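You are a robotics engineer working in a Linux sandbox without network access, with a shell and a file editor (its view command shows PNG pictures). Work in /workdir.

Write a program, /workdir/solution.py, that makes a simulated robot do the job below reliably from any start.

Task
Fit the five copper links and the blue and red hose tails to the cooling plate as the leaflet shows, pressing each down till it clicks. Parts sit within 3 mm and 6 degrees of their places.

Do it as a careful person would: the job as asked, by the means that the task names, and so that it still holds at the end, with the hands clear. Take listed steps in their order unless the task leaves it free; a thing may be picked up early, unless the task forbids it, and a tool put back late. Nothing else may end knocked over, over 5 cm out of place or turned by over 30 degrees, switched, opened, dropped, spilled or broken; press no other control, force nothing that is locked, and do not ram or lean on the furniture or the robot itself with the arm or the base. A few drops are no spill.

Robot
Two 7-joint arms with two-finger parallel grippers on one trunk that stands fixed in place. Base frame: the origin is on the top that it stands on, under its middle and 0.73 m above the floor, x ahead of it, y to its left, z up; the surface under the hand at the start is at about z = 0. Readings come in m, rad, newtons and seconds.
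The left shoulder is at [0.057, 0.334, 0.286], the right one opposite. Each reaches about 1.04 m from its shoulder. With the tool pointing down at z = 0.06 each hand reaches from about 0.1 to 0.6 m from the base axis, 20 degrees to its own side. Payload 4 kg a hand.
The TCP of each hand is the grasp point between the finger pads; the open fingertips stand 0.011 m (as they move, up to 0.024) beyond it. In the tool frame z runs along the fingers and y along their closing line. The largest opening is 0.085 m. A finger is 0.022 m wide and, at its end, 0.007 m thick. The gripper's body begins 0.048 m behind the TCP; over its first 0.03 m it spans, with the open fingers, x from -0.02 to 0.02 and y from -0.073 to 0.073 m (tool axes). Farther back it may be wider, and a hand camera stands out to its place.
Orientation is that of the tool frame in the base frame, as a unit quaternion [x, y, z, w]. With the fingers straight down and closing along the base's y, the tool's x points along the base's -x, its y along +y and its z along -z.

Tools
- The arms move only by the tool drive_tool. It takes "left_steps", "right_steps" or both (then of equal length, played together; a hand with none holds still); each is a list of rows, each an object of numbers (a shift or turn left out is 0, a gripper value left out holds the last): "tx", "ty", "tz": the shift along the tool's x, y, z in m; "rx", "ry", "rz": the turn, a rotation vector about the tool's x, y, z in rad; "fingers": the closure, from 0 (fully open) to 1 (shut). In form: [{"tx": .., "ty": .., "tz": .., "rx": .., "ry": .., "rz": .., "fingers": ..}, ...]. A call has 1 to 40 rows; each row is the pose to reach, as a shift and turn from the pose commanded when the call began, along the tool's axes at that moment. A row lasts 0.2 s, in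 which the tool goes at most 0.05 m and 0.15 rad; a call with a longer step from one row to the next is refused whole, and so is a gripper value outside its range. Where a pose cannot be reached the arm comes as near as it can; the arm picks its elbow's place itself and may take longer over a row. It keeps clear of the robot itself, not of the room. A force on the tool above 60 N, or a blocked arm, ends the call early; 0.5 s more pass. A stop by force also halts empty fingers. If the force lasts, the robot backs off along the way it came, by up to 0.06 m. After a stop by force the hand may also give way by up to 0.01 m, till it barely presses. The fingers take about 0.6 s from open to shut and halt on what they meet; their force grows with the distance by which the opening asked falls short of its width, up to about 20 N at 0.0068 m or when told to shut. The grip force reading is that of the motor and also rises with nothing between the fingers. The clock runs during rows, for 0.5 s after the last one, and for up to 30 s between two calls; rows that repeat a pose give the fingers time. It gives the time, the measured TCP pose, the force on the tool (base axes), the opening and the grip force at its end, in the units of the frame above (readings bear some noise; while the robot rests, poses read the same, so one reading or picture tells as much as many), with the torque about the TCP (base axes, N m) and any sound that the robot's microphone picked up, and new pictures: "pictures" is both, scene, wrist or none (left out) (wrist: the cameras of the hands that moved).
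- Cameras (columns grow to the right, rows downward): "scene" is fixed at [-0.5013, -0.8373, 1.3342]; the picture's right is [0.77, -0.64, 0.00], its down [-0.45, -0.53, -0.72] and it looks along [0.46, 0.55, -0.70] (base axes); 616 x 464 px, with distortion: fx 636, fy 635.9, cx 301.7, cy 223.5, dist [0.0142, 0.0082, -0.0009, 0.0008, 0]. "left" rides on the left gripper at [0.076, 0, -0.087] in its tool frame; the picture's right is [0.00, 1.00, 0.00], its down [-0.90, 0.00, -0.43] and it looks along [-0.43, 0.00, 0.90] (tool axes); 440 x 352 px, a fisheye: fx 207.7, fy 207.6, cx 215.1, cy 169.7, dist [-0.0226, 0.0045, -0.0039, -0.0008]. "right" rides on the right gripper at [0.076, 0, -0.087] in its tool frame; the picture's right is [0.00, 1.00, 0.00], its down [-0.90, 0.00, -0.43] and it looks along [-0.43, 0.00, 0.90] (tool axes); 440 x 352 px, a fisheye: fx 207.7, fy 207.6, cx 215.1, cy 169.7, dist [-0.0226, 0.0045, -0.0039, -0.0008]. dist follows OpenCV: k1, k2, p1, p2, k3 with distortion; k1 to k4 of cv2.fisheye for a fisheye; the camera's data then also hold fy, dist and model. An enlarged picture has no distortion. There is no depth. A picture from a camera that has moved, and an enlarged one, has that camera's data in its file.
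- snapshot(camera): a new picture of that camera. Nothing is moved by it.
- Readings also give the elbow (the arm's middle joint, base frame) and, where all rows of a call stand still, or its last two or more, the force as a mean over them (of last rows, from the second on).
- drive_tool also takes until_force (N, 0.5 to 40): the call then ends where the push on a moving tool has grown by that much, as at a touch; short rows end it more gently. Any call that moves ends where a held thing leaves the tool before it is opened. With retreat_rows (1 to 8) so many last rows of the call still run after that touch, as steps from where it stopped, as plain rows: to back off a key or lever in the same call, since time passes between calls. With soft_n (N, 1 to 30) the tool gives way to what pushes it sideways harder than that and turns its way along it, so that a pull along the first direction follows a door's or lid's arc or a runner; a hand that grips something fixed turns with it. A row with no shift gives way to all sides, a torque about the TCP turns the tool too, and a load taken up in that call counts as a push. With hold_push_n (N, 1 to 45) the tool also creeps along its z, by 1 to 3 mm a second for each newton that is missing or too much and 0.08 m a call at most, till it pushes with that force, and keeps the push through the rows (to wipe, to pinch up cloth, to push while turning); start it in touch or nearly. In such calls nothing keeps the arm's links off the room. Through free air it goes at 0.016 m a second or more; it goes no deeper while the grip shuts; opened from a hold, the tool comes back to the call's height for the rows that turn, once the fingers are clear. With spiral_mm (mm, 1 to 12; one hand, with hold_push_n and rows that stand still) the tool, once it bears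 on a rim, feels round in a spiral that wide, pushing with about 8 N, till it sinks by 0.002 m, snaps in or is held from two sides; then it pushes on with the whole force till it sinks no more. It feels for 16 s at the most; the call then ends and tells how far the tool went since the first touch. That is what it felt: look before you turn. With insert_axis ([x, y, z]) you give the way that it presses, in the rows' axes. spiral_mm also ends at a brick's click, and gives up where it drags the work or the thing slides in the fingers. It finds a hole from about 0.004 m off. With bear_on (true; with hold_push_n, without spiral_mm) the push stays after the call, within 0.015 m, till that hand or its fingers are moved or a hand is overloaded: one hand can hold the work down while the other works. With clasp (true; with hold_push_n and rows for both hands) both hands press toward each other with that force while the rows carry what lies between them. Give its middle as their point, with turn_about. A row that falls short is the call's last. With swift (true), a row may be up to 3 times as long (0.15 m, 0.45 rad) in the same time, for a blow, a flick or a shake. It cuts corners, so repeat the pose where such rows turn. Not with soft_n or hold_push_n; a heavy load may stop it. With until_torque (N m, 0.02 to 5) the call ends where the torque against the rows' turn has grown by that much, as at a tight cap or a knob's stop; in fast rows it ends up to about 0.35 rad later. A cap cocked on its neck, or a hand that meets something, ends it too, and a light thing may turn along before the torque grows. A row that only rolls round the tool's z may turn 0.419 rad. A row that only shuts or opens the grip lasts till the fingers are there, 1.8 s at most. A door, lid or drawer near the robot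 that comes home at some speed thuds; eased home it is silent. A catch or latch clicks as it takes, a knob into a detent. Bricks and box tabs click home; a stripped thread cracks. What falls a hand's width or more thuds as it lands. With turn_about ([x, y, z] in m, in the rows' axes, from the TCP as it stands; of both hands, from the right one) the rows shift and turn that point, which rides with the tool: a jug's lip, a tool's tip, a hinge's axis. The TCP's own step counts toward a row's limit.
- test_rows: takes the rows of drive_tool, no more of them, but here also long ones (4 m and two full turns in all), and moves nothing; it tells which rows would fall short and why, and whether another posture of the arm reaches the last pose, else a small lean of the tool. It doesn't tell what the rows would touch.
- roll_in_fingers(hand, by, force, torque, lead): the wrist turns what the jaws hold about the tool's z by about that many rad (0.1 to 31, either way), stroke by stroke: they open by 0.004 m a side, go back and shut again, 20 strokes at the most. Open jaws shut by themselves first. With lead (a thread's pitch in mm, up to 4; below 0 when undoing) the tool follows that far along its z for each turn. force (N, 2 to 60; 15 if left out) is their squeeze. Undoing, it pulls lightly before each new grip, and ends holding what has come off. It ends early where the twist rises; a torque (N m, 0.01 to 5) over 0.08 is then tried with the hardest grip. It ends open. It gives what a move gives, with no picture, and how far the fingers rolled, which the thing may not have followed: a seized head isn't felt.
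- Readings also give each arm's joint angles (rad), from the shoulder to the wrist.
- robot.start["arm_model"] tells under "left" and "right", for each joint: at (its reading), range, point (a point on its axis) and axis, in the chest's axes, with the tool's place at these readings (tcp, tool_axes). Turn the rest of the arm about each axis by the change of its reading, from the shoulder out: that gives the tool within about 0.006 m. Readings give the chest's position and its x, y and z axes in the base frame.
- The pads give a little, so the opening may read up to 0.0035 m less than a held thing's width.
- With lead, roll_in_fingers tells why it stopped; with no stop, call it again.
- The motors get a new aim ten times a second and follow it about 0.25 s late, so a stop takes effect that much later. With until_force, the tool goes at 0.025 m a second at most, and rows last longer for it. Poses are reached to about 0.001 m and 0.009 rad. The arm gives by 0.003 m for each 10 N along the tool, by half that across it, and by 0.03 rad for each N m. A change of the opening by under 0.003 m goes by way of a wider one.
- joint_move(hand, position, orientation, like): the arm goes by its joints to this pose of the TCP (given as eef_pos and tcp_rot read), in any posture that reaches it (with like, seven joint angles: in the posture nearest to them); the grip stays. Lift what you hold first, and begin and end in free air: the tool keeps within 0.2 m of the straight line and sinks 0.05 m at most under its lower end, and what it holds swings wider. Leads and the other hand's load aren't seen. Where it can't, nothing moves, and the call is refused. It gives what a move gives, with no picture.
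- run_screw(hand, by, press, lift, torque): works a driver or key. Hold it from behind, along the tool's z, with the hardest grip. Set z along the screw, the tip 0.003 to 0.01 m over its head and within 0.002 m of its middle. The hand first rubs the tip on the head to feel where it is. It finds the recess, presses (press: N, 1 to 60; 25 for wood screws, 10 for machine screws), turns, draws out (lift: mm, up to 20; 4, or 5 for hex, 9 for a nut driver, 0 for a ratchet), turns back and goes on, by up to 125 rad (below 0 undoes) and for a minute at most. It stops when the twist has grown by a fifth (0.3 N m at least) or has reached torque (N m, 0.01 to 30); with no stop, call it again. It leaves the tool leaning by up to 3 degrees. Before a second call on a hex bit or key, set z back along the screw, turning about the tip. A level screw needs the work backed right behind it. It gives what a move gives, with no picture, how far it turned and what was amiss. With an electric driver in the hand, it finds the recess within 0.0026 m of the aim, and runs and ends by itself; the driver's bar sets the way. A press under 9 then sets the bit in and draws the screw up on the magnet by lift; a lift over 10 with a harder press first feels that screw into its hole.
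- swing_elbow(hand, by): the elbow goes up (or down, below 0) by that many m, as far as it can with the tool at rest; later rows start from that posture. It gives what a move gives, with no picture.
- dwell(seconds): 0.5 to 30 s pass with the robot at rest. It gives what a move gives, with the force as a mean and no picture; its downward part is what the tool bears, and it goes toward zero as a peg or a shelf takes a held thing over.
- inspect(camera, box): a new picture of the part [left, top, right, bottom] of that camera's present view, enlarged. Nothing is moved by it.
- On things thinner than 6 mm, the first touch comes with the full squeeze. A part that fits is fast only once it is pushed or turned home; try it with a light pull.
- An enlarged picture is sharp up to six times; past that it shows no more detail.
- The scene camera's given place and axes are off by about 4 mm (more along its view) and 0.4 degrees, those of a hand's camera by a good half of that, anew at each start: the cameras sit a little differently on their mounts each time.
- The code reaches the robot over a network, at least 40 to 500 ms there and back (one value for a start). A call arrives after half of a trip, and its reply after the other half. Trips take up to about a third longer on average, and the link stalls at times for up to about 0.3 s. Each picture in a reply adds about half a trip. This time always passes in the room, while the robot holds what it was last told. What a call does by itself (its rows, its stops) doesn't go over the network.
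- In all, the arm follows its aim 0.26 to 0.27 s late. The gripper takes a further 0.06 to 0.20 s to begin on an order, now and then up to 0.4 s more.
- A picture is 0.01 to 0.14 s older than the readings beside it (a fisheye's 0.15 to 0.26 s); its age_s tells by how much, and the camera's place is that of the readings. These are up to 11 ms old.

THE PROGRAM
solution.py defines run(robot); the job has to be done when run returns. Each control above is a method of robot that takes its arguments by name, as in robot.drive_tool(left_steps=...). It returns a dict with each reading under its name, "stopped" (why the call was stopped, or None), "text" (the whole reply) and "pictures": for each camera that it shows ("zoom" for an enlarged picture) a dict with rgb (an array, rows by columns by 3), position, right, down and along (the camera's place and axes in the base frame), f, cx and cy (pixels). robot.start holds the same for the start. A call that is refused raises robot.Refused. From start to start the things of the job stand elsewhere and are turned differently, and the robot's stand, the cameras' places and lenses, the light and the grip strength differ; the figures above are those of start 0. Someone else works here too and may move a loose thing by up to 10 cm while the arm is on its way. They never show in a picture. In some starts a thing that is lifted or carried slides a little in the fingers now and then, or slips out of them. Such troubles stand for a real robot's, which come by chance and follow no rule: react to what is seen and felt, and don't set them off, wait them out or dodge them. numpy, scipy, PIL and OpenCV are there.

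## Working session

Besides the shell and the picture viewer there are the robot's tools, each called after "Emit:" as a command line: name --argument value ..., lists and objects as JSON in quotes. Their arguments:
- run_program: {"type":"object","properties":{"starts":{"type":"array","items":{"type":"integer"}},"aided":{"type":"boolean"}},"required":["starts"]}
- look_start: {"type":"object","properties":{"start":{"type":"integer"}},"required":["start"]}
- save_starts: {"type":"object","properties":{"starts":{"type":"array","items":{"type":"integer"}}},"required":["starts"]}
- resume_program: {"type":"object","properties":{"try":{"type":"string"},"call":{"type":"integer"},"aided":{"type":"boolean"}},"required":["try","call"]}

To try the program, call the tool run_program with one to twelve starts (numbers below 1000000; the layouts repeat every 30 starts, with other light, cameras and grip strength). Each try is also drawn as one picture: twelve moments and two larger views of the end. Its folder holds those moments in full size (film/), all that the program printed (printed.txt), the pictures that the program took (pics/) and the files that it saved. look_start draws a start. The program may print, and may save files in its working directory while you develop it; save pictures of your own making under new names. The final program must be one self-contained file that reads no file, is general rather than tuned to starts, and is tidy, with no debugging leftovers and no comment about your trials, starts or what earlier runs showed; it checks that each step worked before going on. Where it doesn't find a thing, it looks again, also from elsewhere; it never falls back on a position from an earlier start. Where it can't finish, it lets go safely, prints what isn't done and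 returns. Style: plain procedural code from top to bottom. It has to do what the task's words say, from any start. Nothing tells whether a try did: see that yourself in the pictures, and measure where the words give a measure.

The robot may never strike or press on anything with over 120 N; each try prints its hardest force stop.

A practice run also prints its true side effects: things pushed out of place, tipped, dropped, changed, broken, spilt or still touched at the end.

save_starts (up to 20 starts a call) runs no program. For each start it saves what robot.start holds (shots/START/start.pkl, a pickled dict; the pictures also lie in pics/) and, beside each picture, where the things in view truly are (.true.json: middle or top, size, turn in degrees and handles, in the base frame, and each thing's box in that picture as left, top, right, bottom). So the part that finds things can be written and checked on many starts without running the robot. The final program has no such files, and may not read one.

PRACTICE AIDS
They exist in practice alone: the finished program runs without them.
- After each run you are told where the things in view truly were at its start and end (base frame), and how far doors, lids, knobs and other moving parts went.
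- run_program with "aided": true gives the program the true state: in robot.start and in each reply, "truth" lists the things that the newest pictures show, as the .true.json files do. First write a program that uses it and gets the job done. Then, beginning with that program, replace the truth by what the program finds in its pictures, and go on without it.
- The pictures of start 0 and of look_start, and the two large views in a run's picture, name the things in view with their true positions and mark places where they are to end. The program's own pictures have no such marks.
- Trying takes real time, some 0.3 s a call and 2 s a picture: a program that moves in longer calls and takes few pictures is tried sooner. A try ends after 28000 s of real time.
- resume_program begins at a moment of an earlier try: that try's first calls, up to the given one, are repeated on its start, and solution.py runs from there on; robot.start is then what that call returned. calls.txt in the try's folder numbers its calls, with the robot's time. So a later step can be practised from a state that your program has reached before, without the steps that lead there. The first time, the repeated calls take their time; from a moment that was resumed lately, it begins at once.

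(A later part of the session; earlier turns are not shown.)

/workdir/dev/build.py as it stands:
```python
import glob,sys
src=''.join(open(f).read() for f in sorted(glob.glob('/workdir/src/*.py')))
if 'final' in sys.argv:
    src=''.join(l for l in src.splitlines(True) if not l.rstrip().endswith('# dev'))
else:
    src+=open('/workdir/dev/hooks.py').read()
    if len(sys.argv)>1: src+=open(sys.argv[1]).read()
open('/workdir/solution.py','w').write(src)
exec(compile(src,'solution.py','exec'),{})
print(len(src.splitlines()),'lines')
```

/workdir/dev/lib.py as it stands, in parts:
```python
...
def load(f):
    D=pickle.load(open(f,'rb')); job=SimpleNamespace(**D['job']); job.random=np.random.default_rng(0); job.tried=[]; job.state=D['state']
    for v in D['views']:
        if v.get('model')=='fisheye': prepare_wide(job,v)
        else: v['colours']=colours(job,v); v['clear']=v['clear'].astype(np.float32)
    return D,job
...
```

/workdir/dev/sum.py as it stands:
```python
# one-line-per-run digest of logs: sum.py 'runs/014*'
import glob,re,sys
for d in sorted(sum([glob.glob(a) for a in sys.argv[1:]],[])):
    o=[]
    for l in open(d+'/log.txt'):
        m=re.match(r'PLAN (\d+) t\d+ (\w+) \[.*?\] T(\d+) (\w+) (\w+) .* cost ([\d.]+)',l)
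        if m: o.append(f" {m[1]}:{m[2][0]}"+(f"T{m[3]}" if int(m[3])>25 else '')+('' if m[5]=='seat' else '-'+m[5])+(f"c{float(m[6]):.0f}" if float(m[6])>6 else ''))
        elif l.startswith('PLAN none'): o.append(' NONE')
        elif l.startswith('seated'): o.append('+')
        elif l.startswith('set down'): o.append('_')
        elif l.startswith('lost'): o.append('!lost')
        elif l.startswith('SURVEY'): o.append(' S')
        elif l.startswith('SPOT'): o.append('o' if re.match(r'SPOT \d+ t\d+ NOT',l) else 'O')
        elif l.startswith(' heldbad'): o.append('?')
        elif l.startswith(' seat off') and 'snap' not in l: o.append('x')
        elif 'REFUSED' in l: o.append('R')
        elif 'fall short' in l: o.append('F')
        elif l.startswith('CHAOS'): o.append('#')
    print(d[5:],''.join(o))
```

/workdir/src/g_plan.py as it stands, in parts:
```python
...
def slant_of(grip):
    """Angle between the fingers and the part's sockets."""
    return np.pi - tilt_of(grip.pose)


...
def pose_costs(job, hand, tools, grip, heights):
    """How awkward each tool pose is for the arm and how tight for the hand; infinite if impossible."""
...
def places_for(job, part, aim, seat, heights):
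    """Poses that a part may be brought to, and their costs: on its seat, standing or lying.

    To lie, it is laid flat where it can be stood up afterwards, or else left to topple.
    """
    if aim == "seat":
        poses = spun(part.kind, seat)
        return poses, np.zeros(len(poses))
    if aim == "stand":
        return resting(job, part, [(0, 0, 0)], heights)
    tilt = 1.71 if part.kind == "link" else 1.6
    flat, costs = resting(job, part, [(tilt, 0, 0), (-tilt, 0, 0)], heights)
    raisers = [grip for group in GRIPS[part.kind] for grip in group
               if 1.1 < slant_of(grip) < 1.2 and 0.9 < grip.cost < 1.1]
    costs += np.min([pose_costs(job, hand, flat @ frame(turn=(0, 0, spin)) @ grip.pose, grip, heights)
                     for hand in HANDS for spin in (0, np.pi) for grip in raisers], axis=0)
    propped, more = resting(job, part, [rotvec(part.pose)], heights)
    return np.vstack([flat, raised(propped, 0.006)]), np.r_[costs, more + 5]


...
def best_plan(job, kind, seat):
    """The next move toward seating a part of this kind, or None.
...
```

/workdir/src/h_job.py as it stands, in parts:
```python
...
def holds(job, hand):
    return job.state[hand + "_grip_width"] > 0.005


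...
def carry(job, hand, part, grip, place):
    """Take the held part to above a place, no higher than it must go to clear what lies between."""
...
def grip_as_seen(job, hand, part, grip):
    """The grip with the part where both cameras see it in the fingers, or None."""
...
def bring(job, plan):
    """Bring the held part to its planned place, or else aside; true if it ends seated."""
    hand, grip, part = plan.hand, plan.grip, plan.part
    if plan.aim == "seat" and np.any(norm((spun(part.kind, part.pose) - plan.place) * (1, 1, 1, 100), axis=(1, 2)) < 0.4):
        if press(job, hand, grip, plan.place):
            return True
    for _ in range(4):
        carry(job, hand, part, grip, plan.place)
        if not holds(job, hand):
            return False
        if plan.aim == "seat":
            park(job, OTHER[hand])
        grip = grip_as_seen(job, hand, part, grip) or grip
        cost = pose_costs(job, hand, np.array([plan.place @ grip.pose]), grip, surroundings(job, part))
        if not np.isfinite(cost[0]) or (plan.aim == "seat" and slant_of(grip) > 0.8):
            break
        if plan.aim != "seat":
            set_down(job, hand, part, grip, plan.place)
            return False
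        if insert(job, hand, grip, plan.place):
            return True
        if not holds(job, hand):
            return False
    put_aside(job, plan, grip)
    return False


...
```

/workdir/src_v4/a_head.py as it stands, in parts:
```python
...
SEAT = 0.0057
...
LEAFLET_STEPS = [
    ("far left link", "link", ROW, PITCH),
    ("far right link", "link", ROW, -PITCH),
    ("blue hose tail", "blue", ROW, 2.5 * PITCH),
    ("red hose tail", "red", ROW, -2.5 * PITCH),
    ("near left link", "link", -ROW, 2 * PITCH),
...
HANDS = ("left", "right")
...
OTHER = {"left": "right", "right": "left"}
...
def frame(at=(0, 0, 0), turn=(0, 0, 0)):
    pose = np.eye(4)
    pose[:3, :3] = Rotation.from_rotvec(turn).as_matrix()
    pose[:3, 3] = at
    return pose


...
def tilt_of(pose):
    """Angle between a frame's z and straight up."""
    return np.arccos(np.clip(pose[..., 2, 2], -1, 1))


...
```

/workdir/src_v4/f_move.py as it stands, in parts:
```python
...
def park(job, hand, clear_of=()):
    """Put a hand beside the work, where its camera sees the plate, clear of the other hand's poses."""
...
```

```bash
cd /workdir && export OMP_NUM_THREADS=1 OPENBLAS_NUM_THREADS=1 MALLOC_TRIM_THRESHOLD_=4000000000 MALLOC_MMAP_THRESHOLD_=1000000000; python3 - <<'EOF'
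import re
s=open('src/g_plan.py').read()
s=s.replace("""               if 1.1 < slant_of(grip) < 1.2 and 0.9 < grip.cost < 1.1]""","""               if 0.9 < slant_of(grip) < 1.1 and grip.cost < 1.1 and grip.pose[2, 0] > 0]""")
open('src/g_plan.py','w').write(s)
s=open('src/h_job.py').read()
old=s[s.index("    for _ in range(4):\n        carry(job, hand, part, grip, plan.place)"):s.index("        cost = pose_costs(job, hand, np.array([plan.place")]
new='''    for attempt in range(4):
        carry(job, hand, part, grip, plan.place)
        if not holds(job, hand):
            return False
        if plan.aim == "seat":
            park(job, OTHER[hand])
        seen = grip_as_seen(job, hand, part, grip)
        if attempt and not seen:
            break
        grip = seen or grip
'''
s=s.replace(old,new)
open('src/h_job.py','w').write(s)
EOF
cat > dev/t14.py <<'EOF'
# chain of plans (ideal execution) for every loose, non-upright part in the dumps
exec(open('dev/lib.py').read())
from multiprocessing import Pool
def one(f):
    D,job=load(f); job.failures={h:[] for h in HANDS}; out=[]
    for p in list(job.loose):
        if tilt_of(p.pose)<.6: continue
        k=len(job.fitted); seats=[job.plate@frame((x,y,SEAT),(0,0,np.pi/2)) for _,kd,x,y in LEAFLET_STEPS[k:] if kd==p.kind]
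        keep=job.loose; job.loose=[q for q in keep if q is p or q.kind!=p.kind]; o=[]
        for _ in range(6):
            P=best_plan(job,p.kind,seats[-1])
            if P is None: o.append('NONE'); break
            o.append(f"{'' if P.part is p else '*'}{P.aim}{P.cost:.1f}/{np.degrees(slant_of(P.grip)):.0f}")
            if P.aim=='seat' and P.part is p: break
            P.part.pose=P.place if P.aim!='lie' else P.place
        job.loose=keep; out.append(p.kind+' '+' '.join(o))
    return f,out
if __name__=='__main__':
    with Pool(2) as pool:
        for f,o in pool.imap(one,sorted(sum([glob.glob(a) for a in sys.argv[1:]],[]))):
            if o: print(f[5:],*o,sep=' | ')
EOF
time python3 dev/t14.py 'runs/01[4-7]*/*_survey.pkl'
```

```text
014_start0/049_survey.pkl | link lie3.0/115 stand3.7/57 seat0.2/0
014_start3/225_survey.pkl | link lie7.7/115 stand3.7/57 seat0.5/0
014_start3/265_survey.pkl | link lie7.7/115 stand3.7/57 seat0.5/0 | link lie13.3/142 stand5.2/57 seat1.1/15
014_start3/304_survey.pkl | link lie7.6/57 stand5.0/57 seat1.1/15 | link lie7.8/100 stand3.7/57 seat0.5/0
014_start3/385_survey.pkl | link lie8.7/98 stand3.7/57 seat0.5/0
014_start3/423_survey.pkl | link lie8.9/98 stand3.7/57 seat0.5/0
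014_start3/486_survey.pkl | link lie7.0/97 stand3.7/57 seat0.5/0
014_start3/525_survey.pkl | link lie2.6/98 stand5.5/57 seat0.3/0
014_start3/568_survey.pkl | link stand5.7/65 seat1.0/0
014_start6/049_survey.pkl | red lie5.4/98 stand4.6/57 seat1.3/15
014_start8/048_survey.pkl | link lie8.3/65 stand5.2/65 seat1.7/15
014_start9/049_survey.pkl | link lie5.9/115 stand3.4/57 seat1.1/0 | red stand5.5/57 seat0.1/0
014_start9/156_survey.pkl | link lie5.9/115 stand3.4/57 seat1.1/0 | red stand4.6/57 seat0.3/0
014_start9/230_survey.pkl | link lie6.0/115 stand3.4/57 seat1.1/0
015_start10/126_survey.pkl | blue lie10.6/91 stand4.2/57 seat0.4/0
015_start10/243_survey.pkl | link seat7.3/31
015_start12/099_survey.pkl | link stand9.5/65 seat2.1/15
015_start12/190_survey.pkl | link *stand1.3/15 lie5.0/80 stand3.5/57 seat1.9/15
015_start12/259_survey.pkl | link lie3.9/80 stand5.0/57 seat1.3/0 | red stand9.8/57 seat1.0/0
015_start12/299_survey.pkl | link stand9.0/65 seat1.9/15 | red lie6.3/115 stand6.5/57 seat0.4/0
015_start12/340_survey.pkl | link lie3.9/80 stand5.0/57 seat1.3/0 | red lie3.6/115 stand5.9/57 seat0.8/0
015_start12/458_survey.pkl | link stand10.4/65 seat2.1/15 | link lie11.9/84 stand4.9/57 seat1.1/15
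015_start12/521_survey.pkl | link lie27.1/42 seat2.3/21
015_start12/549_survey.pkl | link lie27.1/46 seat2.4/21
015_start12/577_survey.pkl | link lie28.4/43 seat1.1/0
015_start13/125_survey.pkl | blue lie9.0/90 stand5.2/57 seat0.4/0
015_start13/231_survey.pkl | blue stand9.8/65 seat1.1/15
015_start13/329_survey.pkl | link lie3.6/98 stand4.7/57 seat0.3/0
015_start13/389_survey.pkl | link stand10.3/65 seat0.4/0 | link lie3.4/115 stand3.8/57 seat0.3/0
015_start13/476_survey.pkl | link stand9.0/65 seat1.1/15
015_start13/543_survey.pkl | link lie2.3/98 stand4.7/57 seat0.3/0
015_start13/582_survey.pkl | link lie2.3/98 stand4.7/57 seat0.3/0
015_start5/109_survey.pkl | link stand6.0/65 seat1.4/15
015_start5/188_survey.pkl | blue lie2.1/98 stand4.0/57 seat0.5/0
015_start5/284_survey.pkl | red lie21.6/90 stand4.0/57 seat0.9/0
015_start5/312_survey.pkl | red lie11.4/90 stand4.0/57 seat0.9/0
015_start7/209_survey.pkl | link lie3.5/115 stand5.6/65 seat1.1/15 | blue lie12.0/90 stand3.1/57 seat0.4/0
015_start7/253_survey.pkl | link lie3.1/115 stand5.8/65 seat1.1/15 | blue lie11.2/90 stand3.1/57 seat0.4/0
015_start7/281_survey.pkl | link lie3.1/115 stand5.8/65 seat1.1/15 | blue lie10.2/90 stand3.1/57 seat0.4/0
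015_start7/331_survey.pkl | link lie3.1/115 stand5.8/65 seat1.1/15 | blue lie13.3/90 stand5.7/57 seat0.4/0
015_start7/372_survey.pkl | link lie3.1/115 stand5.8/65 seat1.1/15 | blue lie10.3/90 stand3.1/57 seat0.4/0
016_start14/057_survey.pkl | link lie4.4/98 stand5.9/57 seat0.5/0
016_start14/097_survey.pkl | link lie4.4/98 stand5.9/57 seat0.5/0
016_start14/176_survey.pkl | link lie4.4/98 stand5.9/57 seat0.5/0
016_start15/054_survey.pkl | link lie3.5/115 stand5.3/57 seat0.3/0
016_start16/055_survey.pkl | blue lie6.5/98 stand6.6/57 seat1.2/15
016_start17/055_survey.pkl | link lie8.6/80 stand3.2/57 seat1.6/15
016_start18/055_survey.pkl | link lie6.6/115 stand5.0/57 seat1.1/15
016_start18/239_survey.pkl | link stand6.1/57 seat0.6/0
017_start20/202_survey.pkl | red stand4.8/57 seat0.4/0
017_start22/194_survey.pkl | red lie11.9/90 stand4.4/57 seat0.6/0
017_start22/272_survey.pkl | red stand5.6/65 seat0.6/0
017_start25/220_survey.pkl | blue stand4.9/65 seat1.2/15
017_start26/054_survey.pkl | red lie4.9/115 stand4.7/57 seat0.1/0
017_start26/092_survey.pkl | red lie5.0/115 stand4.7/57 seat0.1/0
017_start26/209_survey.pkl | red stand6.1/65 seat1.2/15
017_start27/052_survey.pkl | link lie7.6/115 stand5.0/57 seat1.6/15
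017_start29/052_survey.pkl | link stand10.6/65 seat0.3/0
017_start29/090_survey.pkl | link lie3.5/98 stand5.1/57 seat0.4/0
017_start29/251_survey.pkl | link lie3.8/115 stand4.6/57 seat1.1/15
017_start29/290_survey.pkl | link lie3.7/98 stand4.6/57 seat1.1/15
017_start29/354_survey.pkl | link stand7.8/57 seat0.7/0
real	2m40.971s
user	5m5.134s
sys	0m6.660s
```

```bash
cd /workdir && cat dev/t4.py; export OMP_NUM_THREADS=1 OPENBLAS_NUM_THREADS=1 MALLOC_TRIM_THRESHOLD_=4000000000 MALLOC_MMAP_THRESHOLD_=1000000000; ls runs/01[567]*/*_survey.pkl | wc -l
```

```text
# detection on survey dumps
exec(open('dev/lib.py').read())
exec(open('dev/hooks.py').read())
for f in sorted(sum([glob.glob(a) for a in sys.argv[1:]],[])):
    D,job=load(f); t0=time.time(); job.robot=SimpleNamespace(truth=D['truth'])
    if 'spot' in f:
        job.loose=[p for p in job.loose if norm(middle_of(p.pose)-D['point'])>.07 or p.kind!=D['kind']]; n=len(job.loose)
        find_closely(job,D['views'],D['kind'],D['point'])
        print(f[5:],f'{time.time()-t0:.0f}s',*[dev_part(p)+dev_truth(job,p.kind,p.pose) for p in job.loose[n:]],'tried',*map(dev_part,job.tried))
    else:
        old=job.loose; job.loose=[]
        doubts=find_parts(job,D['views'])
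        print(f[5:],f'{time.time()-t0:.0f}s',len(old),'->',' '.join(f'{p.kind[0]}{p.match:.2f}' for p in job.loose),'DOUBT',*[dev_part(p) for p in doubts if missing(job,p.kind)],flush=True)
73
```

```bash
cd /workdir && export OMP_NUM_THREADS=1 OPENBLAS_NUM_THREADS=1 MALLOC_TRIM_THRESHOLD_=4000000000 MALLOC_MMAP_THRESHOLD_=1000000000; (python3 dev/t4.py 'runs/015*/*_survey.pkl' 'runs/01[5-7]*/*_spot.pkl' > /tmp/a.txt &  python3 dev/t4.py 'runs/01[67]*/*_survey.pkl' > /tmp/b.txt; wait); cut -c1-230 /tmp/a.txt /tmp/b.txt
```

```text
015_start10/048_survey.pkl 7s 7 -> l0.97 l0.96 l0.96 l0.97 l0.96 b0.94 r0.88 DOUBT
015_start10/126_survey.pkl 7s 5 -> l0.97 l0.97 l0.96 b0.88 r0.89 DOUBT
015_start10/243_survey.pkl 2s 2 -> l0.97 l0.96 DOUBT
015_start10/304_survey.pkl 2s 1 -> l0.94 DOUBT
015_start12/049_survey.pkl 9s 6 -> l0.92 l0.95 l0.96 l0.95 l0.97 b0.88 DOUBT r[169,-51,42]T17m0.80 r[182,-43,59]T148m0.43 r[218,-59,76]T129m0.11 r[532,58,21]T172m0.07
015_start12/058_spot.pkl 1s r[167,-52,41]T0m0.95| vs true [0.1, 0.4, -0.6] yaw 0.0 tilt 0.0/0 tried r[167,-51,40]T0m0.95 r[167,-52,41]T0m0.95
015_start12/099_survey.pkl 11s 6 -> l0.94 l0.97 l0.95 l0.95 l0.97 b0.87 DOUBT r[169,-51,43]T11m0.61 r[172,-54,57]T156m0.43 r[530,59,26]T164m0.21 r[618,-135,17]T167m0.11
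015_start12/108_spot.pkl 1s r[168,-52,42]T0m0.96| vs true [0.5, 0.1, 0.7] yaw 0.0 tilt 0.0/0 tried r[168,-52,42]T0m0.96 r[168,-52,43]T0m0.96
015_start12/190_survey.pkl 8s 4 -> l0.97 l0.94 l0.95 b0.87 r0.85 DOUBT
015_start12/199_spot.pkl 1s r[167,-52,42]T0m0.96| vs true [0.4, 0.2, 0.3] yaw 0.0 tilt 0.0/0 tried r[167,-52,42]T0m0.96 r[167,-52,42]T0m0.96
015_start12/259_survey.pkl 4s 4 -> l0.98 l0.94 l0.95 r0.92 DOUBT
015_start12/299_survey.pkl 3s 4 -> l0.95 l0.92 l0.92 r0.91 DOUBT
015_start12/340_survey.pkl 4s 4 -> l0.97 l0.92 l0.93 r0.92 DOUBT
015_start12/458_survey.pkl 2s 2 -> l0.96 l0.93 DOUBT
015_start12/521_survey.pkl 2s 1 -> l0.95 DOUBT
015_start12/549_survey.pkl 2s 1 -> l0.95 DOUBT
015_start12/577_survey.pkl 2s 1 -> l0.95 DOUBT
015_start13/048_survey.pkl 6s 7 -> l0.95 l0.96 l0.95 l0.94 l0.96 b0.96 r0.92 DOUBT
015_start13/125_survey.pkl 6s 5 -> l0.96 l0.96 l0.95 b0.87 r0.91 DOUBT
015_start13/162_survey.pkl 10s 4 -> l0.95 l0.95 l0.96 r0.92 DOUBT b[278,106,55]T95m0.85 b[494,-293,49]T107m0.45 b[495,-333,29]T85m0.33 b[486,-361,46]T106m0.28 b[288,70,86]T152m0.17 b[559,95,67]T27m0.12
015_start13/172_spot.pkl 2s b[277,105,56]T92m0.96| vs true [0.3, 0.8, -0.7] yaw 0.0 tilt 91.6/92 tried b[277,105,56]T92m0.96 b[297,100,58]T171m0.71
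015_start13/231_survey.pkl 5s 5 -> l0.94 l0.95 l0.95 b0.95 r0.90 DOUBT
015_start13/329_survey.pkl 3s 3 -> l0.96 l0.95 l0.90 DOUBT
015_start13/389_survey.pkl 2s 2 -> l0.94 l0.94 DOUBT
015_start13/476_survey.pkl 4s 2 -> l0.91 l0.95 DOUBT
015_start13/543_survey.pkl 1s 1 -> l0.96 DOUBT
015_start13/582_survey.pkl 1s 1 -> l0.94 DOUBT
015_start13/660_survey.pkl 2s 1 -> l0.95 DOUBT
015_start13/698_survey.pkl 2s 1 -> l0.93 DOUBT
015_start5/051_survey.pkl 6s 7 -> l0.97 l0.96 l0.95 l0.94 l0.96 b0.94 r0.90 DOUBT
015_start5/109_survey.pkl 7s 6 -> l0.96 l0.96 l0.96 l0.94 b0.94 r0.89 DOUBT
015_start5/188_survey.pkl 7s 5 -> l0.96 l0.97 l0.95 b0.92 r0.89 DOUBT
015_start5/284_survey.pkl 5s 4 -> l0.97 l0.96 l0.97 r0.89 DOUBT
015_start5/312_survey.pkl 4s 4 -> l0.97 l0.97 l0.95 r0.87 DOUBT
015_start5/408_survey.pkl 3s 3 -> l0.97 l0.97 l0.95 DOUBT
015_start5/487_survey.pkl 2s 1 -> l0.96 DOUBT
015_start7/049_survey.pkl 8s 6 -> l0.95 l0.96 l0.93 l0.93 l0.95 b0.94 r0.85 DOUBT
015_start7/058_spot.pkl 1s r[454,-85,42]T0m0.92| vs true [-0.1, -0.6, 0.1] yaw 0.0 tilt 0.0/0 tried r[454,-85,42]T0m0.92 r[454,-85,43]T0m0.92
015_start7/117_survey.pkl 26s 5 -> l0.93 l0.92 l0.96 b0.93 DOUBT r[454,-83,41]T0m0.85 l[333,-3,54]T87m0.79 l[338,-2,61]T131m0.57 l[463,-104,29]T175m0.56 l[458,-84,30]T108m0.53 r[451,-88,49]T146m0.48 l[471,-242,24]T0m0.43 l[557,-12
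015_start7/126_spot.pkl 1s l[333,-4,57]T90m0.90| vs true [-1.5, -0.4, -1.1] yaw -0.1 tilt 90.3/88 tried l[333,-4,57]T90m0.90 l[333,-4,57]T90m0.90
015_start7/209_survey.pkl 8s 5 -> l0.94 l0.97 l0.92 b0.87 r0.86 DOUBT
015_start7/253_survey.pkl 7s 5 -> l0.93 l0.93 l0.97 b0.93 r0.86 DOUBT
015_start7/281_survey.pkl 12s 4 -> l0.94 l0.91 l0.97 b0.90 DOUBT r[454,-83,42]T0m0.85 r[454,-77,47]T159m0.53 r[546,-21,40]T156m0.22 r[593,75,29]T0m0.16 r[579,74,25]T166m0.11 r[563,-15,25]T16m0.00
015_start7/290_spot.pkl 1s r[454,-85,42]T0m0.93| vs true [-0.2, -0.6, 0.1] yaw 0.0 tilt 0.0/0 tried r[454,-85,42]T0m0.93 r[454,-85,43]T0m0.93
015_start7/331_survey.pkl 6s 5 -> l0.92 l0.93 l0.97 b0.90 r0.85 DOUBT
015_start7/372_survey.pkl 5s 5 -> l0.94 l0.97 l0.91 b0.88 r0.87 DOUBT
016_start11/065_spot.pkl 2s r[486,-249,31]T0m0.92| vs true [-0.4, 0.3, 1.4] yaw 0.0 tilt 0.0/0 tried r[486,-249,31]T0m0.92 r[484,-247,33]T31m0.78
017_start23/062_spot.pkl 1s r[453,38,44]T0m0.90| vs true [-0.4, 0.1, 2.3] yaw 0.0 tilt 0.0/0 tried r[453,38,43]T0m0.90 r[453,38,44]T0m0.90
017_start24/065_spot.pkl 1s r[214,-75,43]T0m0.94| vs true [0.1, -0.1, 1.2] yaw 0.0 tilt 0.0/0 tried r[214,-75,41]T0m0.94 r[214,-75,43]T0m0.94
016_start11/056_survey.pkl 10s 6 -> l0.98 l0.97 l0.97 l0.97 l0.97 b0.95 DOUBT r[485,-249,31]T0m0.79 r[546,3,36]T164m0.10 r[544,-3,11]T146m0.07 r[560,118,20]T157m0.04
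016_start14/057_survey.pkl 8s 7 -> l0.95 l0.95 l0.97 l0.92 l0.92 b0.90 r0.86 DOUBT
016_start14/097_survey.pkl 7s 7 -> l0.95 l0.94 l0.97 l0.97 l0.92 b0.90 r0.86 DOUBT
016_start14/176_survey.pkl 6s 5 -> l0.91 l0.97 l0.95 b0.90 r0.87 DOUBT
016_start15/054_survey.pkl 6s 7 -> l0.97 l0.94 l0.93 l0.96 l0.96 b0.90 r0.90 DOUBT
016_start16/055_survey.pkl 13s 7 -> l0.96 l0.96 l0.92 l0.89 l0.96 r0.87 DOUBT b[115,32,9]T93m0.85 b[481,-261,27]T162m0.31 b[472,-295,4]T148m0.31
016_start17/055_survey.pkl 7s 7 -> l0.96 l0.97 l0.95 l0.94 l0.92 b0.96 r0.90 DOUBT
016_start18/055_survey.pkl 6s 7 -> l0.94 l0.93 l0.95 l0.95 l0.96 b0.92 r0.87 DOUBT
016_start18/239_survey.pkl 1s 1 -> l0.96 DOUBT
017_start19/055_survey.pkl 6s 7 -> l0.96 l0.95 l0.97 l0.96 l0.95 b0.89 r0.86 DOUBT
017_start20/054_survey.pkl 6s 7 -> l0.96 l0.95 l0.97 l0.96 l0.93 b0.95 r0.88 DOUBT
017_start20/202_survey.pkl 4s 4 -> l0.94 l0.96 l0.94 r0.94 DOUBT
017_start21/055_survey.pkl 6s 7 -> l0.97 l0.97 l0.95 l0.95 l0.97 b0.89 r0.86 DOUBT
017_start21/174_survey.pkl 2s 3 -> l0.96 l0.94 l0.96 DOUBT
017_start22/056_survey.pkl 5s 7 -> l0.98 l0.96 l0.96 l0.96 l0.95 b0.95 r0.89 DOUBT
017_start22/093_survey.pkl 7s 7 -> l0.95 l0.96 l0.97 l0.95 l0.95 b0.93 r0.89 DOUBT
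017_start22/194_survey.pkl 4s 4 -> l0.96 l0.97 l0.97 r0.89 DOUBT
017_start22/272_survey.pkl 3s 4 -> l0.98 l0.95 l0.94 r0.91 DOUBT
017_start23/052_survey.pkl 15s 6 -> l0.96 l0.96 l0.97 l0.94 l0.97 b0.86 DOUBT r[454,39,42]T0m0.84 r[457,34,34]T119m0.50 r[450,45,38]T112m0.43 r[560,62,33]T159m0.10 r[452,115,71]T137m0.09 r[567,74,5]T145m0.05 r[445,144,70]T127m0.00
017_start24/056_survey.pkl 12s 6 -> l0.97 l0.95 l0.97 l0.96 l0.96 b0.88 DOUBT r[215,-75,41]T0m0.84 r[576,-32,24]T145m0.22 r[587,85,19]T166m0.03
017_start25/055_survey.pkl 7s 7 -> l0.96 l0.96 l0.96 l0.96 l0.96 b0.96 r0.89 DOUBT
017_start25/092_survey.pkl 9s 7 -> l0.94 l0.97 l0.96 l0.97 l0.97 b0.96 r0.89 DOUBT
017_start25/220_survey.pkl 6s 5 -> l0.96 l0.96 l0.96 b0.94 r0.88 DOUBT
017_start25/284_survey.pkl 8s 5 -> l0.95 l0.96 l0.96 b0.90 r0.89 DOUBT
017_start25/384_survey.pkl 2s 2 -> l0.95 l0.96 DOUBT
017_start26/054_survey.pkl 7s 7 -> l0.94 l0.97 l0.96 l0.97 l0.95 b0.94 r0.90 DOUBT
017_start26/092_survey.pkl 7s 7 -> l0.91 l0.97 l0.96 l0.97 l0.97 b0.95 r0.91 DOUBT
017_start26/209_survey.pkl 4s 4 -> l0.97 l0.96 l0.95 r0.92 DOUBT
017_start27/052_survey.pkl 7s 7 -> l0.95 l0.91 l0.96 l0.95 l0.93 b0.95 r0.91 DOUBT
017_start29/052_survey.pkl 6s 7 -> l0.97 l0.96 l0.93 l0.94 l0.98 b0.94 r0.90 DOUBT
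017_start29/090_survey.pkl 6s 7 -> l0.96 l0.98 l0.94 l0.96 l0.90 b0.95 r0.90 DOUBT
017_start29/251_survey.pkl 1s 1 -> l0.91 DOUBT
017_start29/290_survey.pkl 2s 1 -> l0.92 DOUBT
017_start29/354_survey.pkl 2s 1 -> l0.95 DOUBT
```

```bash
cd /workdir && export OMP_NUM_THREADS=1 OPENBLAS_NUM_THREADS=1; python3 dev/build.py
```

```text
1309 lines
```

Emit:
run_program --starts '[1,2,17,18,20,25,28,43,46,59]' --aided true

```text
start 1: the program ran to its end; ended at 709 s after 329 calls; force stops 0; side effects: none; picture: runs/018_start1/film.png
truly, at the start (base frame, m): copper link middle [0.329, 0.316, 0.042], turned -92.0 degrees; copper link middle [0.173, 0.304, 0.009], turned -168.0 degrees; copper link middle [0.425, 0.312, 0.042], turned -97.0 degrees; copper link middle [0.204, 0.064, 0.037], turned 117.0 degrees; copper link middle [0.425, -0.319, 0.042], turned 158.0 degrees; blue hose tail middle [0.194, -0.207, 0.026], turned 50.0 degrees; red hose tail middle [0.425, -0.007, 0.038], turned 20.0 degrees; leaflet middle [0.611, -0.048, 0.133], turned -85.0 degrees; orange polishing cloth middle [0.566, 0.451, 0.021]; cooling plate middle [0.313, 0.005, 0.042], turned -90.0 degrees; cooling kit board middle [0.343, 0.005, 0.018], turned -90.0 degrees; blue t-shirt middle [0.605, -0.392, 0.044]
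truly, at the end (base frame, m): copper link middle [0.347, -0.041, 0.084], turned -90.0 degrees; copper link middle [0.279, -0.087, 0.084], turned 90.0 degrees; copper link middle [0.279, 0.097, 0.084], turned 90.0 degrees; copper link middle [0.279, 0.005, 0.084], turned 90.0 degrees; copper link middle [0.347, 0.051, 0.084], turned -90.0 degrees; blue hose tail middle [0.347, 0.12, 0.081], turned 68.0 degrees; red hose tail middle [0.347, -0.11, 0.081], turned -72.0 degrees; orange polishing cloth middle [0.566, 0.451, 0.021]; blue t-shirt middle [0.605, -0.392, 0.044]; leaflet middle [0.611, -0.048, 0.133], turned -85.0 degrees; cooling plate middle [0.313, 0.005, 0.042], turned -90.0 degrees; cooling kit board middle [0.343, 0.005, 0.018], turned -90.0 degrees
All seven parts are home.

start 2: the program ran to its end; ended at 480 s after 194 calls; force stops 0; side effects: none; picture: runs/018_start2/film.png
truly, at the start (base frame, m): copper link middle [0.197, 0.184, 0.037], turned 175.0 degrees; copper link middle [0.246, 0.289, 0.042], turned 180.0 degrees; copper link middle [0.386, 0.187, 0.042], turned 152.0 degrees; copper link middle [0.453, -0.198, 0.042], turned 91.0 degrees; copper link middle [0.186, -0.127, 0.03], turned 48.0 degrees; blue hose tail middle [0.407, -0.003, 0.038], turned 2.0 degrees; red hose tail middle [0.423, -0.139, 0.038], turned -86.0 degrees; cooling plate middle [0.313, 0.005, 0.042], turned -90.0 degrees; cooling kit board middle [0.343, 0.005, 0.018], turned -90.0 degrees; leaflet middle [0.608, 0.064, 0.133], turned -94.0 degrees; blue t-shirt middle [0.605, -0.392, 0.044]; orange polishing cloth middle [0.566, 0.451, 0.021]
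truly, at the end (base frame, m): copper link middle [0.279, -0.087, 0.084], turned -90.0 degrees; copper link middle [0.279, 0.005, 0.084], turned 90.0 degrees; copper link middle [0.347, -0.041, 0.084], turned 90.0 degrees; copper link middle [0.347, 0.051, 0.084], turned 90.0 degrees; copper link middle [0.279, 0.097, 0.084], turned 90.0 degrees; blue hose tail middle [0.347, 0.12, 0.081], turned 78.0 degrees; red hose tail middle [0.347, -0.11, 0.081], turned -175.0 degrees; orange polishing cloth middle [0.566, 0.451, 0.021]; blue t-shirt middle [0.605, -0.392, 0.044]; leaflet middle [0.608, 0.064, 0.133], turned -94.0 degrees; cooling plate middle [0.313, 0.005, 0.042], turned -90.0 degrees; cooling kit board middle [0.343, 0.005, 0.018], turned -90.0 degrees
All seven parts are home.

start 17: the program ran to its end; ended at 668 s after 263 calls; force stops 0; side effects: none; picture: runs/018_start17/film.png
truly, at the start (base frame, m): copper link middle [0.108, 0.183, 0.009], turned 118.0 degrees; copper link middle [0.139, -0.091, 0.03], turned -59.0 degrees; copper link middle [0.133, 0.038, 0.03], turned 133.0 degrees; copper link middle [0.238, -0.325, 0.042], turned -171.0 degrees; copper link middle [0.264, -0.254, 0.042], turned 53.0 degrees; blue hose tail middle [0.135, -0.177, 0.026], turned -9.0 degrees; red hose tail middle [0.376, -0.261, 0.038], turned -147.0 degrees; leaflet middle [0.568, 0.093, 0.133], turned -91.0 degrees; cooling kit board middle [0.293, -0.045, 0.018], turned -90.0 degrees; cooling plate middle [0.263, -0.045, 0.042], turned -90.0 degrees; orange polishing cloth middle [0.516, 0.401, 0.021]; blue t-shirt middle [0.555, -0.442, 0.044]
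truly, at the end (base frame, m): copper link middle [0.229, -0.137, 0.084], turned -90.0 degrees; copper link middle [0.297, 0.001, 0.084], turned -90.0 degrees; copper link middle [0.229, 0.047, 0.084], turned 90.0 degrees; copper link middle [0.229, -0.045, 0.084], turned -90.0 degrees; copper link middle [0.297, -0.091, 0.084], turned 90.0 degrees; blue hose tail middle [0.297, 0.07, 0.081], turned -7.0 degrees; red hose tail middle [0.297, -0.16, 0.081], turned 154.0 degrees; orange polishing cloth middle [0.516, 0.401, 0.021]; blue t-shirt middle [0.555, -0.442, 0.044]; leaflet middle [0.568, 0.093, 0.133], turned -91.0 degrees; cooling plate middle [0.263, -0.045, 0.042], turned -90.0 degrees; cooling kit board middle [0.293, -0.045, 0.018], turned -90.0 degrees
All seven parts are home.

start 18: the program ran to its end; ended at 681 s after 327 calls; force stops 0; side effects: none; picture: runs/018_start18/film.png
truly, at the start (base frame, m): copper link middle [0.146, 0.068, 0.03], turned -86.0 degrees; copper link middle [0.378, 0.068, 0.042], turned -158.0 degrees; copper link middle [0.113, 0.175, 0.009], turned 74.0 degrees; copper link middle [0.383, -0.32, 0.042], turned 28.0 degrees; copper link middle [0.16, -0.072, 0.037], turned -112.0 degrees; blue hose tail middle [0.394, -0.185, 0.038], turned -77.0 degrees; red hose tail middle [0.357, 0.0, 0.038], turned 179.0 degrees; leaflet middle [0.555, -0.05, 0.133], turned -93.0 degrees; orange polishing cloth middle [0.516, 0.451, 0.021]; cooling plate middle [0.263, 0.005, 0.042], turned -90.0 degrees; cooling kit board middle [0.293, 0.005, 0.018], turned -90.0 degrees; blue t-shirt middle [0.555, -0.392, 0.044]
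truly, at the end (base frame, m): copper link middle [0.229, 0.097, 0.084], turned -90.0 degrees; copper link middle [0.297, -0.041, 0.084], turned -90.0 degrees; copper link middle [0.229, -0.087, 0.084], turned -90.0 degrees; copper link middle [0.297, 0.051, 0.084], turned 90.0 degrees; copper link middle [0.229, 0.005, 0.084], turned -90.0 degrees; blue hose tail middle [0.297, 0.12, 0.081], turned -107.0 degrees; red hose tail middle [0.297, -0.11, 0.081], turned 103.0 degrees; orange polishing cloth middle [0.516, 0.451, 0.021]; blue t-shirt middle [0.555, -0.392, 0.044]; leaflet middle [0.555, -0.05, 0.133], turned -93.0 degrees; cooling plate middle [0.263, 0.005, 0.042], turned -90.0 degrees; cooling kit board middle [0.293, 0.005, 0.018], turned -90.0 degrees
All seven parts are home.

start 20: the program ran to its end; ended at 472 s after 199 calls; force stops 0; side effects: none; picture: runs/018_start20/film.png
truly, at the start (base frame, m): copper link middle [0.439, 0.114, 0.042], turned 128.0 degrees; copper link middle [0.188, 0.299, 0.03], turned -78.0 degrees; copper link middle [0.288, 0.312, 0.042], turned -3.0 degrees; copper link middle [0.423, -0.331, 0.042], turned 120.0 degrees; copper link middle [0.255, -0.292, 0.042], turned 18.0 degrees; blue hose tail middle [0.503, -0.235, 0.026], turned -106.0 degrees; red hose tail middle [0.165, -0.209, 0.026], turned -121.0 degrees; leaflet middle [0.587, 0.041, 0.133], turned -90.0 degrees; blue t-shirt middle [0.605, -0.392, 0.044]; cooling plate middle [0.313, 0.005, 0.042], turned -90.0 degrees; cooling kit board middle [0.343, 0.005, 0.018], turned -90.0 degrees; orange polishing cloth middle [0.566, 0.451, 0.021]
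truly, at the end (base frame, m): copper link middle [0.347, 0.051, 0.084], turned 90.0 degrees; copper link middle [0.279, -0.087, 0.084], turned -90.0 degrees; copper link middle [0.279, 0.097, 0.084], turned -90.0 degrees; copper link middle [0.347, -0.041, 0.084], turned -90.0 degrees; copper link middle [0.279, 0.005, 0.084], turned 90.0 degrees; blue hose tail middle [0.347, 0.12, 0.081], turned -107.0 degrees; red hose tail middle [0.347, -0.11, 0.081], turned 149.0 degrees; orange polishing cloth middle [0.566, 0.451, 0.021]; blue t-shirt middle [0.605, -0.392, 0.044]; leaflet middle [0.587, 0.041, 0.133], turned -90.0 degrees; cooling plate middle [0.313, 0.005, 0.042], turned -90.0 degrees; cooling kit board middle [0.343, 0.005, 0.018], turned -90.0 degrees
All seven parts are home.

start 25: the program ran to its end; ended at 767 s after 373 calls; force stops 0; side effects: none; picture: runs/018_start25/film.png
truly, at the start (base frame, m): copper link middle [0.138, 0.132, 0.03], turned 87.0 degrees; copper link middle [0.301, 0.182, 0.042], turned -110.0 degrees; copper link middle [0.395, 0.212, 0.042], turned 67.0 degrees; copper link middle [0.387, -0.228, 0.042], turned 114.0 degrees; copper link middle [0.171, -0.154, 0.042], turned 71.0 degrees; blue hose tail middle [0.13, -0.237, 0.026], turned 0.0 degrees; red hose tail middle [0.378, -0.134, 0.038], turned 59.0 degrees; leaflet middle [0.557, -0.06, 0.133], turned -95.0 degrees; cooling plate middle [0.263, -0.045, 0.042], turned -90.0 degrees; cooling kit board middle [0.293, -0.045, 0.018], turned -90.0 degrees; blue t-shirt middle [0.555, -0.442, 0.044]; orange polishing cloth middle [0.516, 0.401, 0.021]
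truly, at the end (base frame, m): copper link middle [0.229, -0.045, 0.084], turned 90.0 degrees; copper link middle [0.297, 0.001, 0.084], turned -90.0 degrees; copper link middle [0.297, -0.091, 0.084], turned -90.0 degrees; copper link middle [0.229, 0.047, 0.084], turned -90.0 degrees; copper link middle [0.229, -0.137, 0.084], turned 90.0 degrees; blue hose tail middle [0.297, 0.07, 0.081], turned -5.0 degrees; red hose tail middle [0.297, -0.16, 0.081], turned -31.0 degrees; orange polishing cloth middle [0.516, 0.401, 0.021]; blue t-shirt middle [0.555, -0.442, 0.044]; cooling plate middle [0.263, -0.045, 0.042], turned -90.0 degrees; cooling kit board middle [0.293, -0.045, 0.018], turned -90.0 degrees
All seven parts are home.

start 28: the program ran to its end; ended at 772 s after 330 calls; force stops 0; side effects: none; picture: runs/018_start28/film.png
truly, at the start (base frame, m): copper link middle [0.239, 0.209, 0.042], turned 131.0 degrees; copper link middle [0.227, -0.168, 0.042], turned -84.0 degrees; copper link middle [0.167, 0.09, 0.009], turned -31.0 degrees; copper link middle [0.218, -0.348, 0.037], turned 18.0 degrees; copper link middle [0.439, -0.228, 0.042], turned -134.0 degrees; blue hose tail middle [0.173, -0.307, 0.009], turned -108.0 degrees; red hose tail middle [0.163, -0.272, 0.026], turned 75.0 degrees; leaflet middle [0.594, -0.114, 0.133], turned -88.0 degrees; cooling plate middle [0.313, -0.095, 0.042], turned -90.0 degrees; blue t-shirt middle [0.605, -0.492, 0.044]; cooling kit board middle [0.343, -0.095, 0.018], turned -90.0 degrees
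truly, at the end (base frame, m): copper link middle [0.347, -0.141, 0.084], turned 90.0 degrees; copper link middle [0.279, -0.095, 0.084], turned -90.0 degrees; copper link middle [0.279, -0.187, 0.084], turned 90.0 degrees; copper link middle [0.279, -0.003, 0.084], turned 90.0 degrees; copper link middle [0.347, -0.049, 0.084], turned -90.0 degrees; blue hose tail middle [0.347, 0.02, 0.081], turned 122.0 degrees; red hose tail middle [0.347, -0.21, 0.081], turned -28.0 degrees; orange polishing cloth middle [0.566, 0.351, 0.021]; blue t-shirt middle [0.605, -0.492, 0.044]; cooling plate middle [0.313, -0.095, 0.042], turned -90.0 degrees; cooling kit board middle [0.343, -0.095, 0.018], turned -90.0 degrees; leaflet middle [0.594, -0.114, 0.133], turned -88.0 degrees
All seven parts are home.

start 43: the program ran to its end; ended at 561 s after 240 calls; force stops 0; side effects: none; picture: runs/018_start43/film.png
truly, at the start (base frame, m): copper link middle [0.182, 0.245, 0.03], turned 121.0 degrees; copper link middle [0.182, 0.061, 0.03], turned -81.0 degrees; copper link middle [0.282, 0.24, 0.042], turned -50.0 degrees; copper link middle [0.191, -0.074, 0.03], turned 106.0 degrees; copper link middle [0.452, -0.338, 0.042], turned 104.0 degrees; blue hose tail middle [0.353, -0.189, 0.038], turned -34.0 degrees; red hose tail middle [0.313, -0.295, 0.038], turned 91.0 degrees; leaflet middle [0.592, 0.023, 0.133], turned -89.0 degrees; cooling plate middle [0.313, 0.005, 0.042], turned -90.0 degrees; cooling kit board middle [0.343, 0.005, 0.018], turned -90.0 degrees; orange polishing cloth middle [0.566, 0.451, 0.021]; blue t-shirt middle [0.605, -0.392, 0.044]
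truly, at the end (base frame, m): copper link middle [0.279, -0.087, 0.084], turned -90.0 degrees; copper link middle [0.347, 0.051, 0.084], turned -90.0 degrees; copper link middle [0.279, 0.005, 0.084], turned -90.0 degrees; copper link middle [0.347, -0.041, 0.084], turned 90.0 degrees; copper link middle [0.279, 0.097, 0.084], turned -90.0 degrees; blue hose tail middle [0.347, 0.12, 0.081], turned -114.0 degrees; red hose tail middle [0.347, -0.11, 0.081], turned 66.0 degrees; orange polishing cloth middle [0.566, 0.451, 0.021]; blue t-shirt middle [0.605, -0.392, 0.044]; cooling plate middle [0.313, 0.005, 0.042], turned -90.0 degrees; leaflet middle [0.592, 0.023, 0.133], turned -89.0 degrees; cooling kit board middle [0.343, 0.005, 0.018], turned -90.0 degrees
All seven parts are home.

start 46: the program ran to its end; ended at 1013 s after 445 calls; force stops 0; side effects: none; picture: runs/018_start46/film.png
truly, at the start (base frame, m): copper link middle [0.177, 0.309, 0.042], turned 54.0 degrees; copper link middle [0.282, 0.332, 0.042], turned 61.0 degrees; copper link middle [0.116, 0.23, 0.03], turned 112.0 degrees; copper link middle [0.379, -0.115, 0.042], turned -112.0 degrees; copper link middle [0.118, -0.106, 0.03], turned -1.0 degrees; blue hose tail middle [0.118, 0.031, 0.009], turned 101.0 degrees; red hose tail middle [0.333, -0.284, 0.038], turned 40.0 degrees; cooling plate middle [0.263, 0.055, 0.042], turned -90.0 degrees; leaflet middle [0.574, 0.065, 0.133], turned -88.0 degrees; cooling kit board middle [0.293, 0.055, 0.018], turned -90.0 degrees; orange polishing cloth middle [0.516, 0.501, 0.021]; blue t-shirt middle [0.555, -0.342, 0.044]
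truly, at the end (base frame, m): copper link middle [0.228, -0.037, 0.084], turned 90.0 degrees; copper link middle [0.296, 0.01, 0.084], turned 90.0 degrees; copper link middle [0.228, 0.055, 0.084], turned 90.0 degrees; copper link middle [0.295, 0.102, 0.084], turned -90.0 degrees; copper link middle [0.227, 0.147, 0.084], turned -90.0 degrees; blue hose tail middle [0.295, 0.171, 0.081], turned -80.0 degrees; red hose tail middle [0.296, -0.059, 0.081], turned -65.0 degrees; orange polishing cloth middle [0.516, 0.501, 0.021]; blue t-shirt middle [0.555, -0.342, 0.044]; cooling plate middle [0.262, 0.056, 0.042], turned -90.0 degrees; cooling kit board middle [0.293, 0.055, 0.018], turned -90.0 degrees
All seven parts are home.

start 59: the program ran to its end; ended at 782 s after 308 calls; force stops 0; side effects: none; picture: runs/018_start59/film.png
truly, at the start (base frame, m): copper link middle [0.158, 0.051, 0.009], turned -117.0 degrees; copper link middle [0.414, -0.01, 0.042], turned 68.0 degrees; copper link middle [0.223, 0.277, 0.042], turned -49.0 degrees; copper link middle [0.163, -0.096, 0.03], turned -12.0 degrees; copper link middle [0.418, -0.311, 0.042], turned 119.0 degrees; blue hose tail middle [0.216, -0.153, 0.038], turned -142.0 degrees; red hose tail middle [0.303, -0.314, 0.038], turned -88.0 degrees; leaflet middle [0.605, -0.037, 0.133], turned -91.0 degrees; cooling plate middle [0.313, 0.005, 0.042], turned -90.0 degrees; cooling kit board middle [0.343, 0.005, 0.018], turned -90.0 degrees; blue t-shirt middle [0.605, -0.392, 0.044]; orange polishing cloth middle [0.566, 0.451, 0.021]
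truly, at the end (base frame, m): copper link middle [0.279, -0.087, 0.084], turned -90.0 degrees; copper link middle [0.347, 0.051, 0.084], turned 90.0 degrees; copper link middle [0.279, 0.005, 0.084], turned -91.0 degrees; copper link middle [0.279, 0.097, 0.084], turned -90.0 degrees; copper link middle [0.347, -0.041, 0.084], turned -90.0 degrees; blue hose tail middle [0.347, 0.12, 0.081], turned -99.0 degrees; red hose tail middle [0.347, -0.11, 0.081], turned -133.0 degrees; orange polishing cloth middle [0.566, 0.451, 0.021]; blue t-shirt middle [0.605, -0.392, 0.044]; leaflet middle [0.605, -0.037, 0.133], turned -91.0 degrees; cooling plate middle [0.313, 0.005, 0.042], turned -90.0 degrees; cooling kit board middle [0.343, 0.005, 0.018], turned -90.0 degrees
All seven parts are home.
```

```bash
cd /workdir; cp -r src src_v5; python3 dev/sum.py 'runs/018*'; cat dev/lg.sh; bash dev/lg.sh runs/018_start46 | cut -c1-220 | head -120
```

```text
018_start1  SO 66:l+ 86:l+ 106:b+ 127:r+ 147:l!lost S 187:l+ 210:l!lost S 249:l+ 267:lT97-liec8_ 285:lT98-stand_ 307:l+
018_start17  S 55:l+ 72:l+ 91:b+ 112:r+ 132:l+ 152:l+ 174:lT98-liec8_ 197:lT102-lie_ 216:lT98-stand_ 239:l+
018_start18  SoO 76:l+ 95:l+ 114:b+ 135:r+ 154:l+ 173:l+ 192:lT98-liec7_ 215:lT98-stand_ 242:l!lost S 285:lT97-stand_ 306:l+
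018_start2  S 52:l+ 70:l+ 90:b+ 109:r+ 129:l+ 150:l+ 170:l+
018_start20  S 56:l+ 73:l+ 95:b+ 116:r+ 136:l+ 157:l+ 177:l+
018_start25  S 55:l+ 72:l+ 93:b+ 114:r+ 134:l!lost S 174:l!lost SO 228:l+ 245:l+ 265:l!lost S 306:lT100-liec9_ 327:lT98-stand_ 352:l+
018_start28  SO 64:l+ 81:l+ 102:l-stand_ 119:r-stand_ 138:bT90-liec16_ 158:bT92-stand_ 183:b+ 202:r+ 224:l+ 246:l+ 264:lT98-lie_ 284:lT98-stand_ 307:l+
018_start43  S 56:l+ 73:l+ 92:b+ 113:r!lost S 153:r+ 173:l+ 194:l+ 214:l+
018_start46  SO 66:l!lost S 105:lT56-standc9_ 123:l+ 144:l+ 163:bT91-lie!lost SOO 224:bT91-liec7_ 242:bT91-standc6!lost SO 298:b+ 318:r!lost S 361:r+ 381:l+ 403:l+ 423:l+
018_start59  SO 61:l+ 78:l!lost S 118:l!lost S 161:l+ 183:b+ 204:r+ 224:l+ 244:l+ 265:lT98-standc11_ 286:l+
#!/bin/bash
# compact log: lg.sh folder [from] [to]
grep -v '^  \.' runs/$1/log.txt | sed -E 's/ J\[[^]]*\]//; s/stopped in row ([0-9]+) \((left|right) hand\): /R\1 /; s/the force on the tool changed.*/force/; s/it sank and bears.*/sank/; s/; the commanded.*//; s/, /,/g; s/\.0([],])/\1/g; s/until_force/uf/; s/hold_push_n/hp/; s/ vs true / /' | cut -c1-${W:-170}grep: runs/runs/018_start46/log.txt: No such file or directory
```

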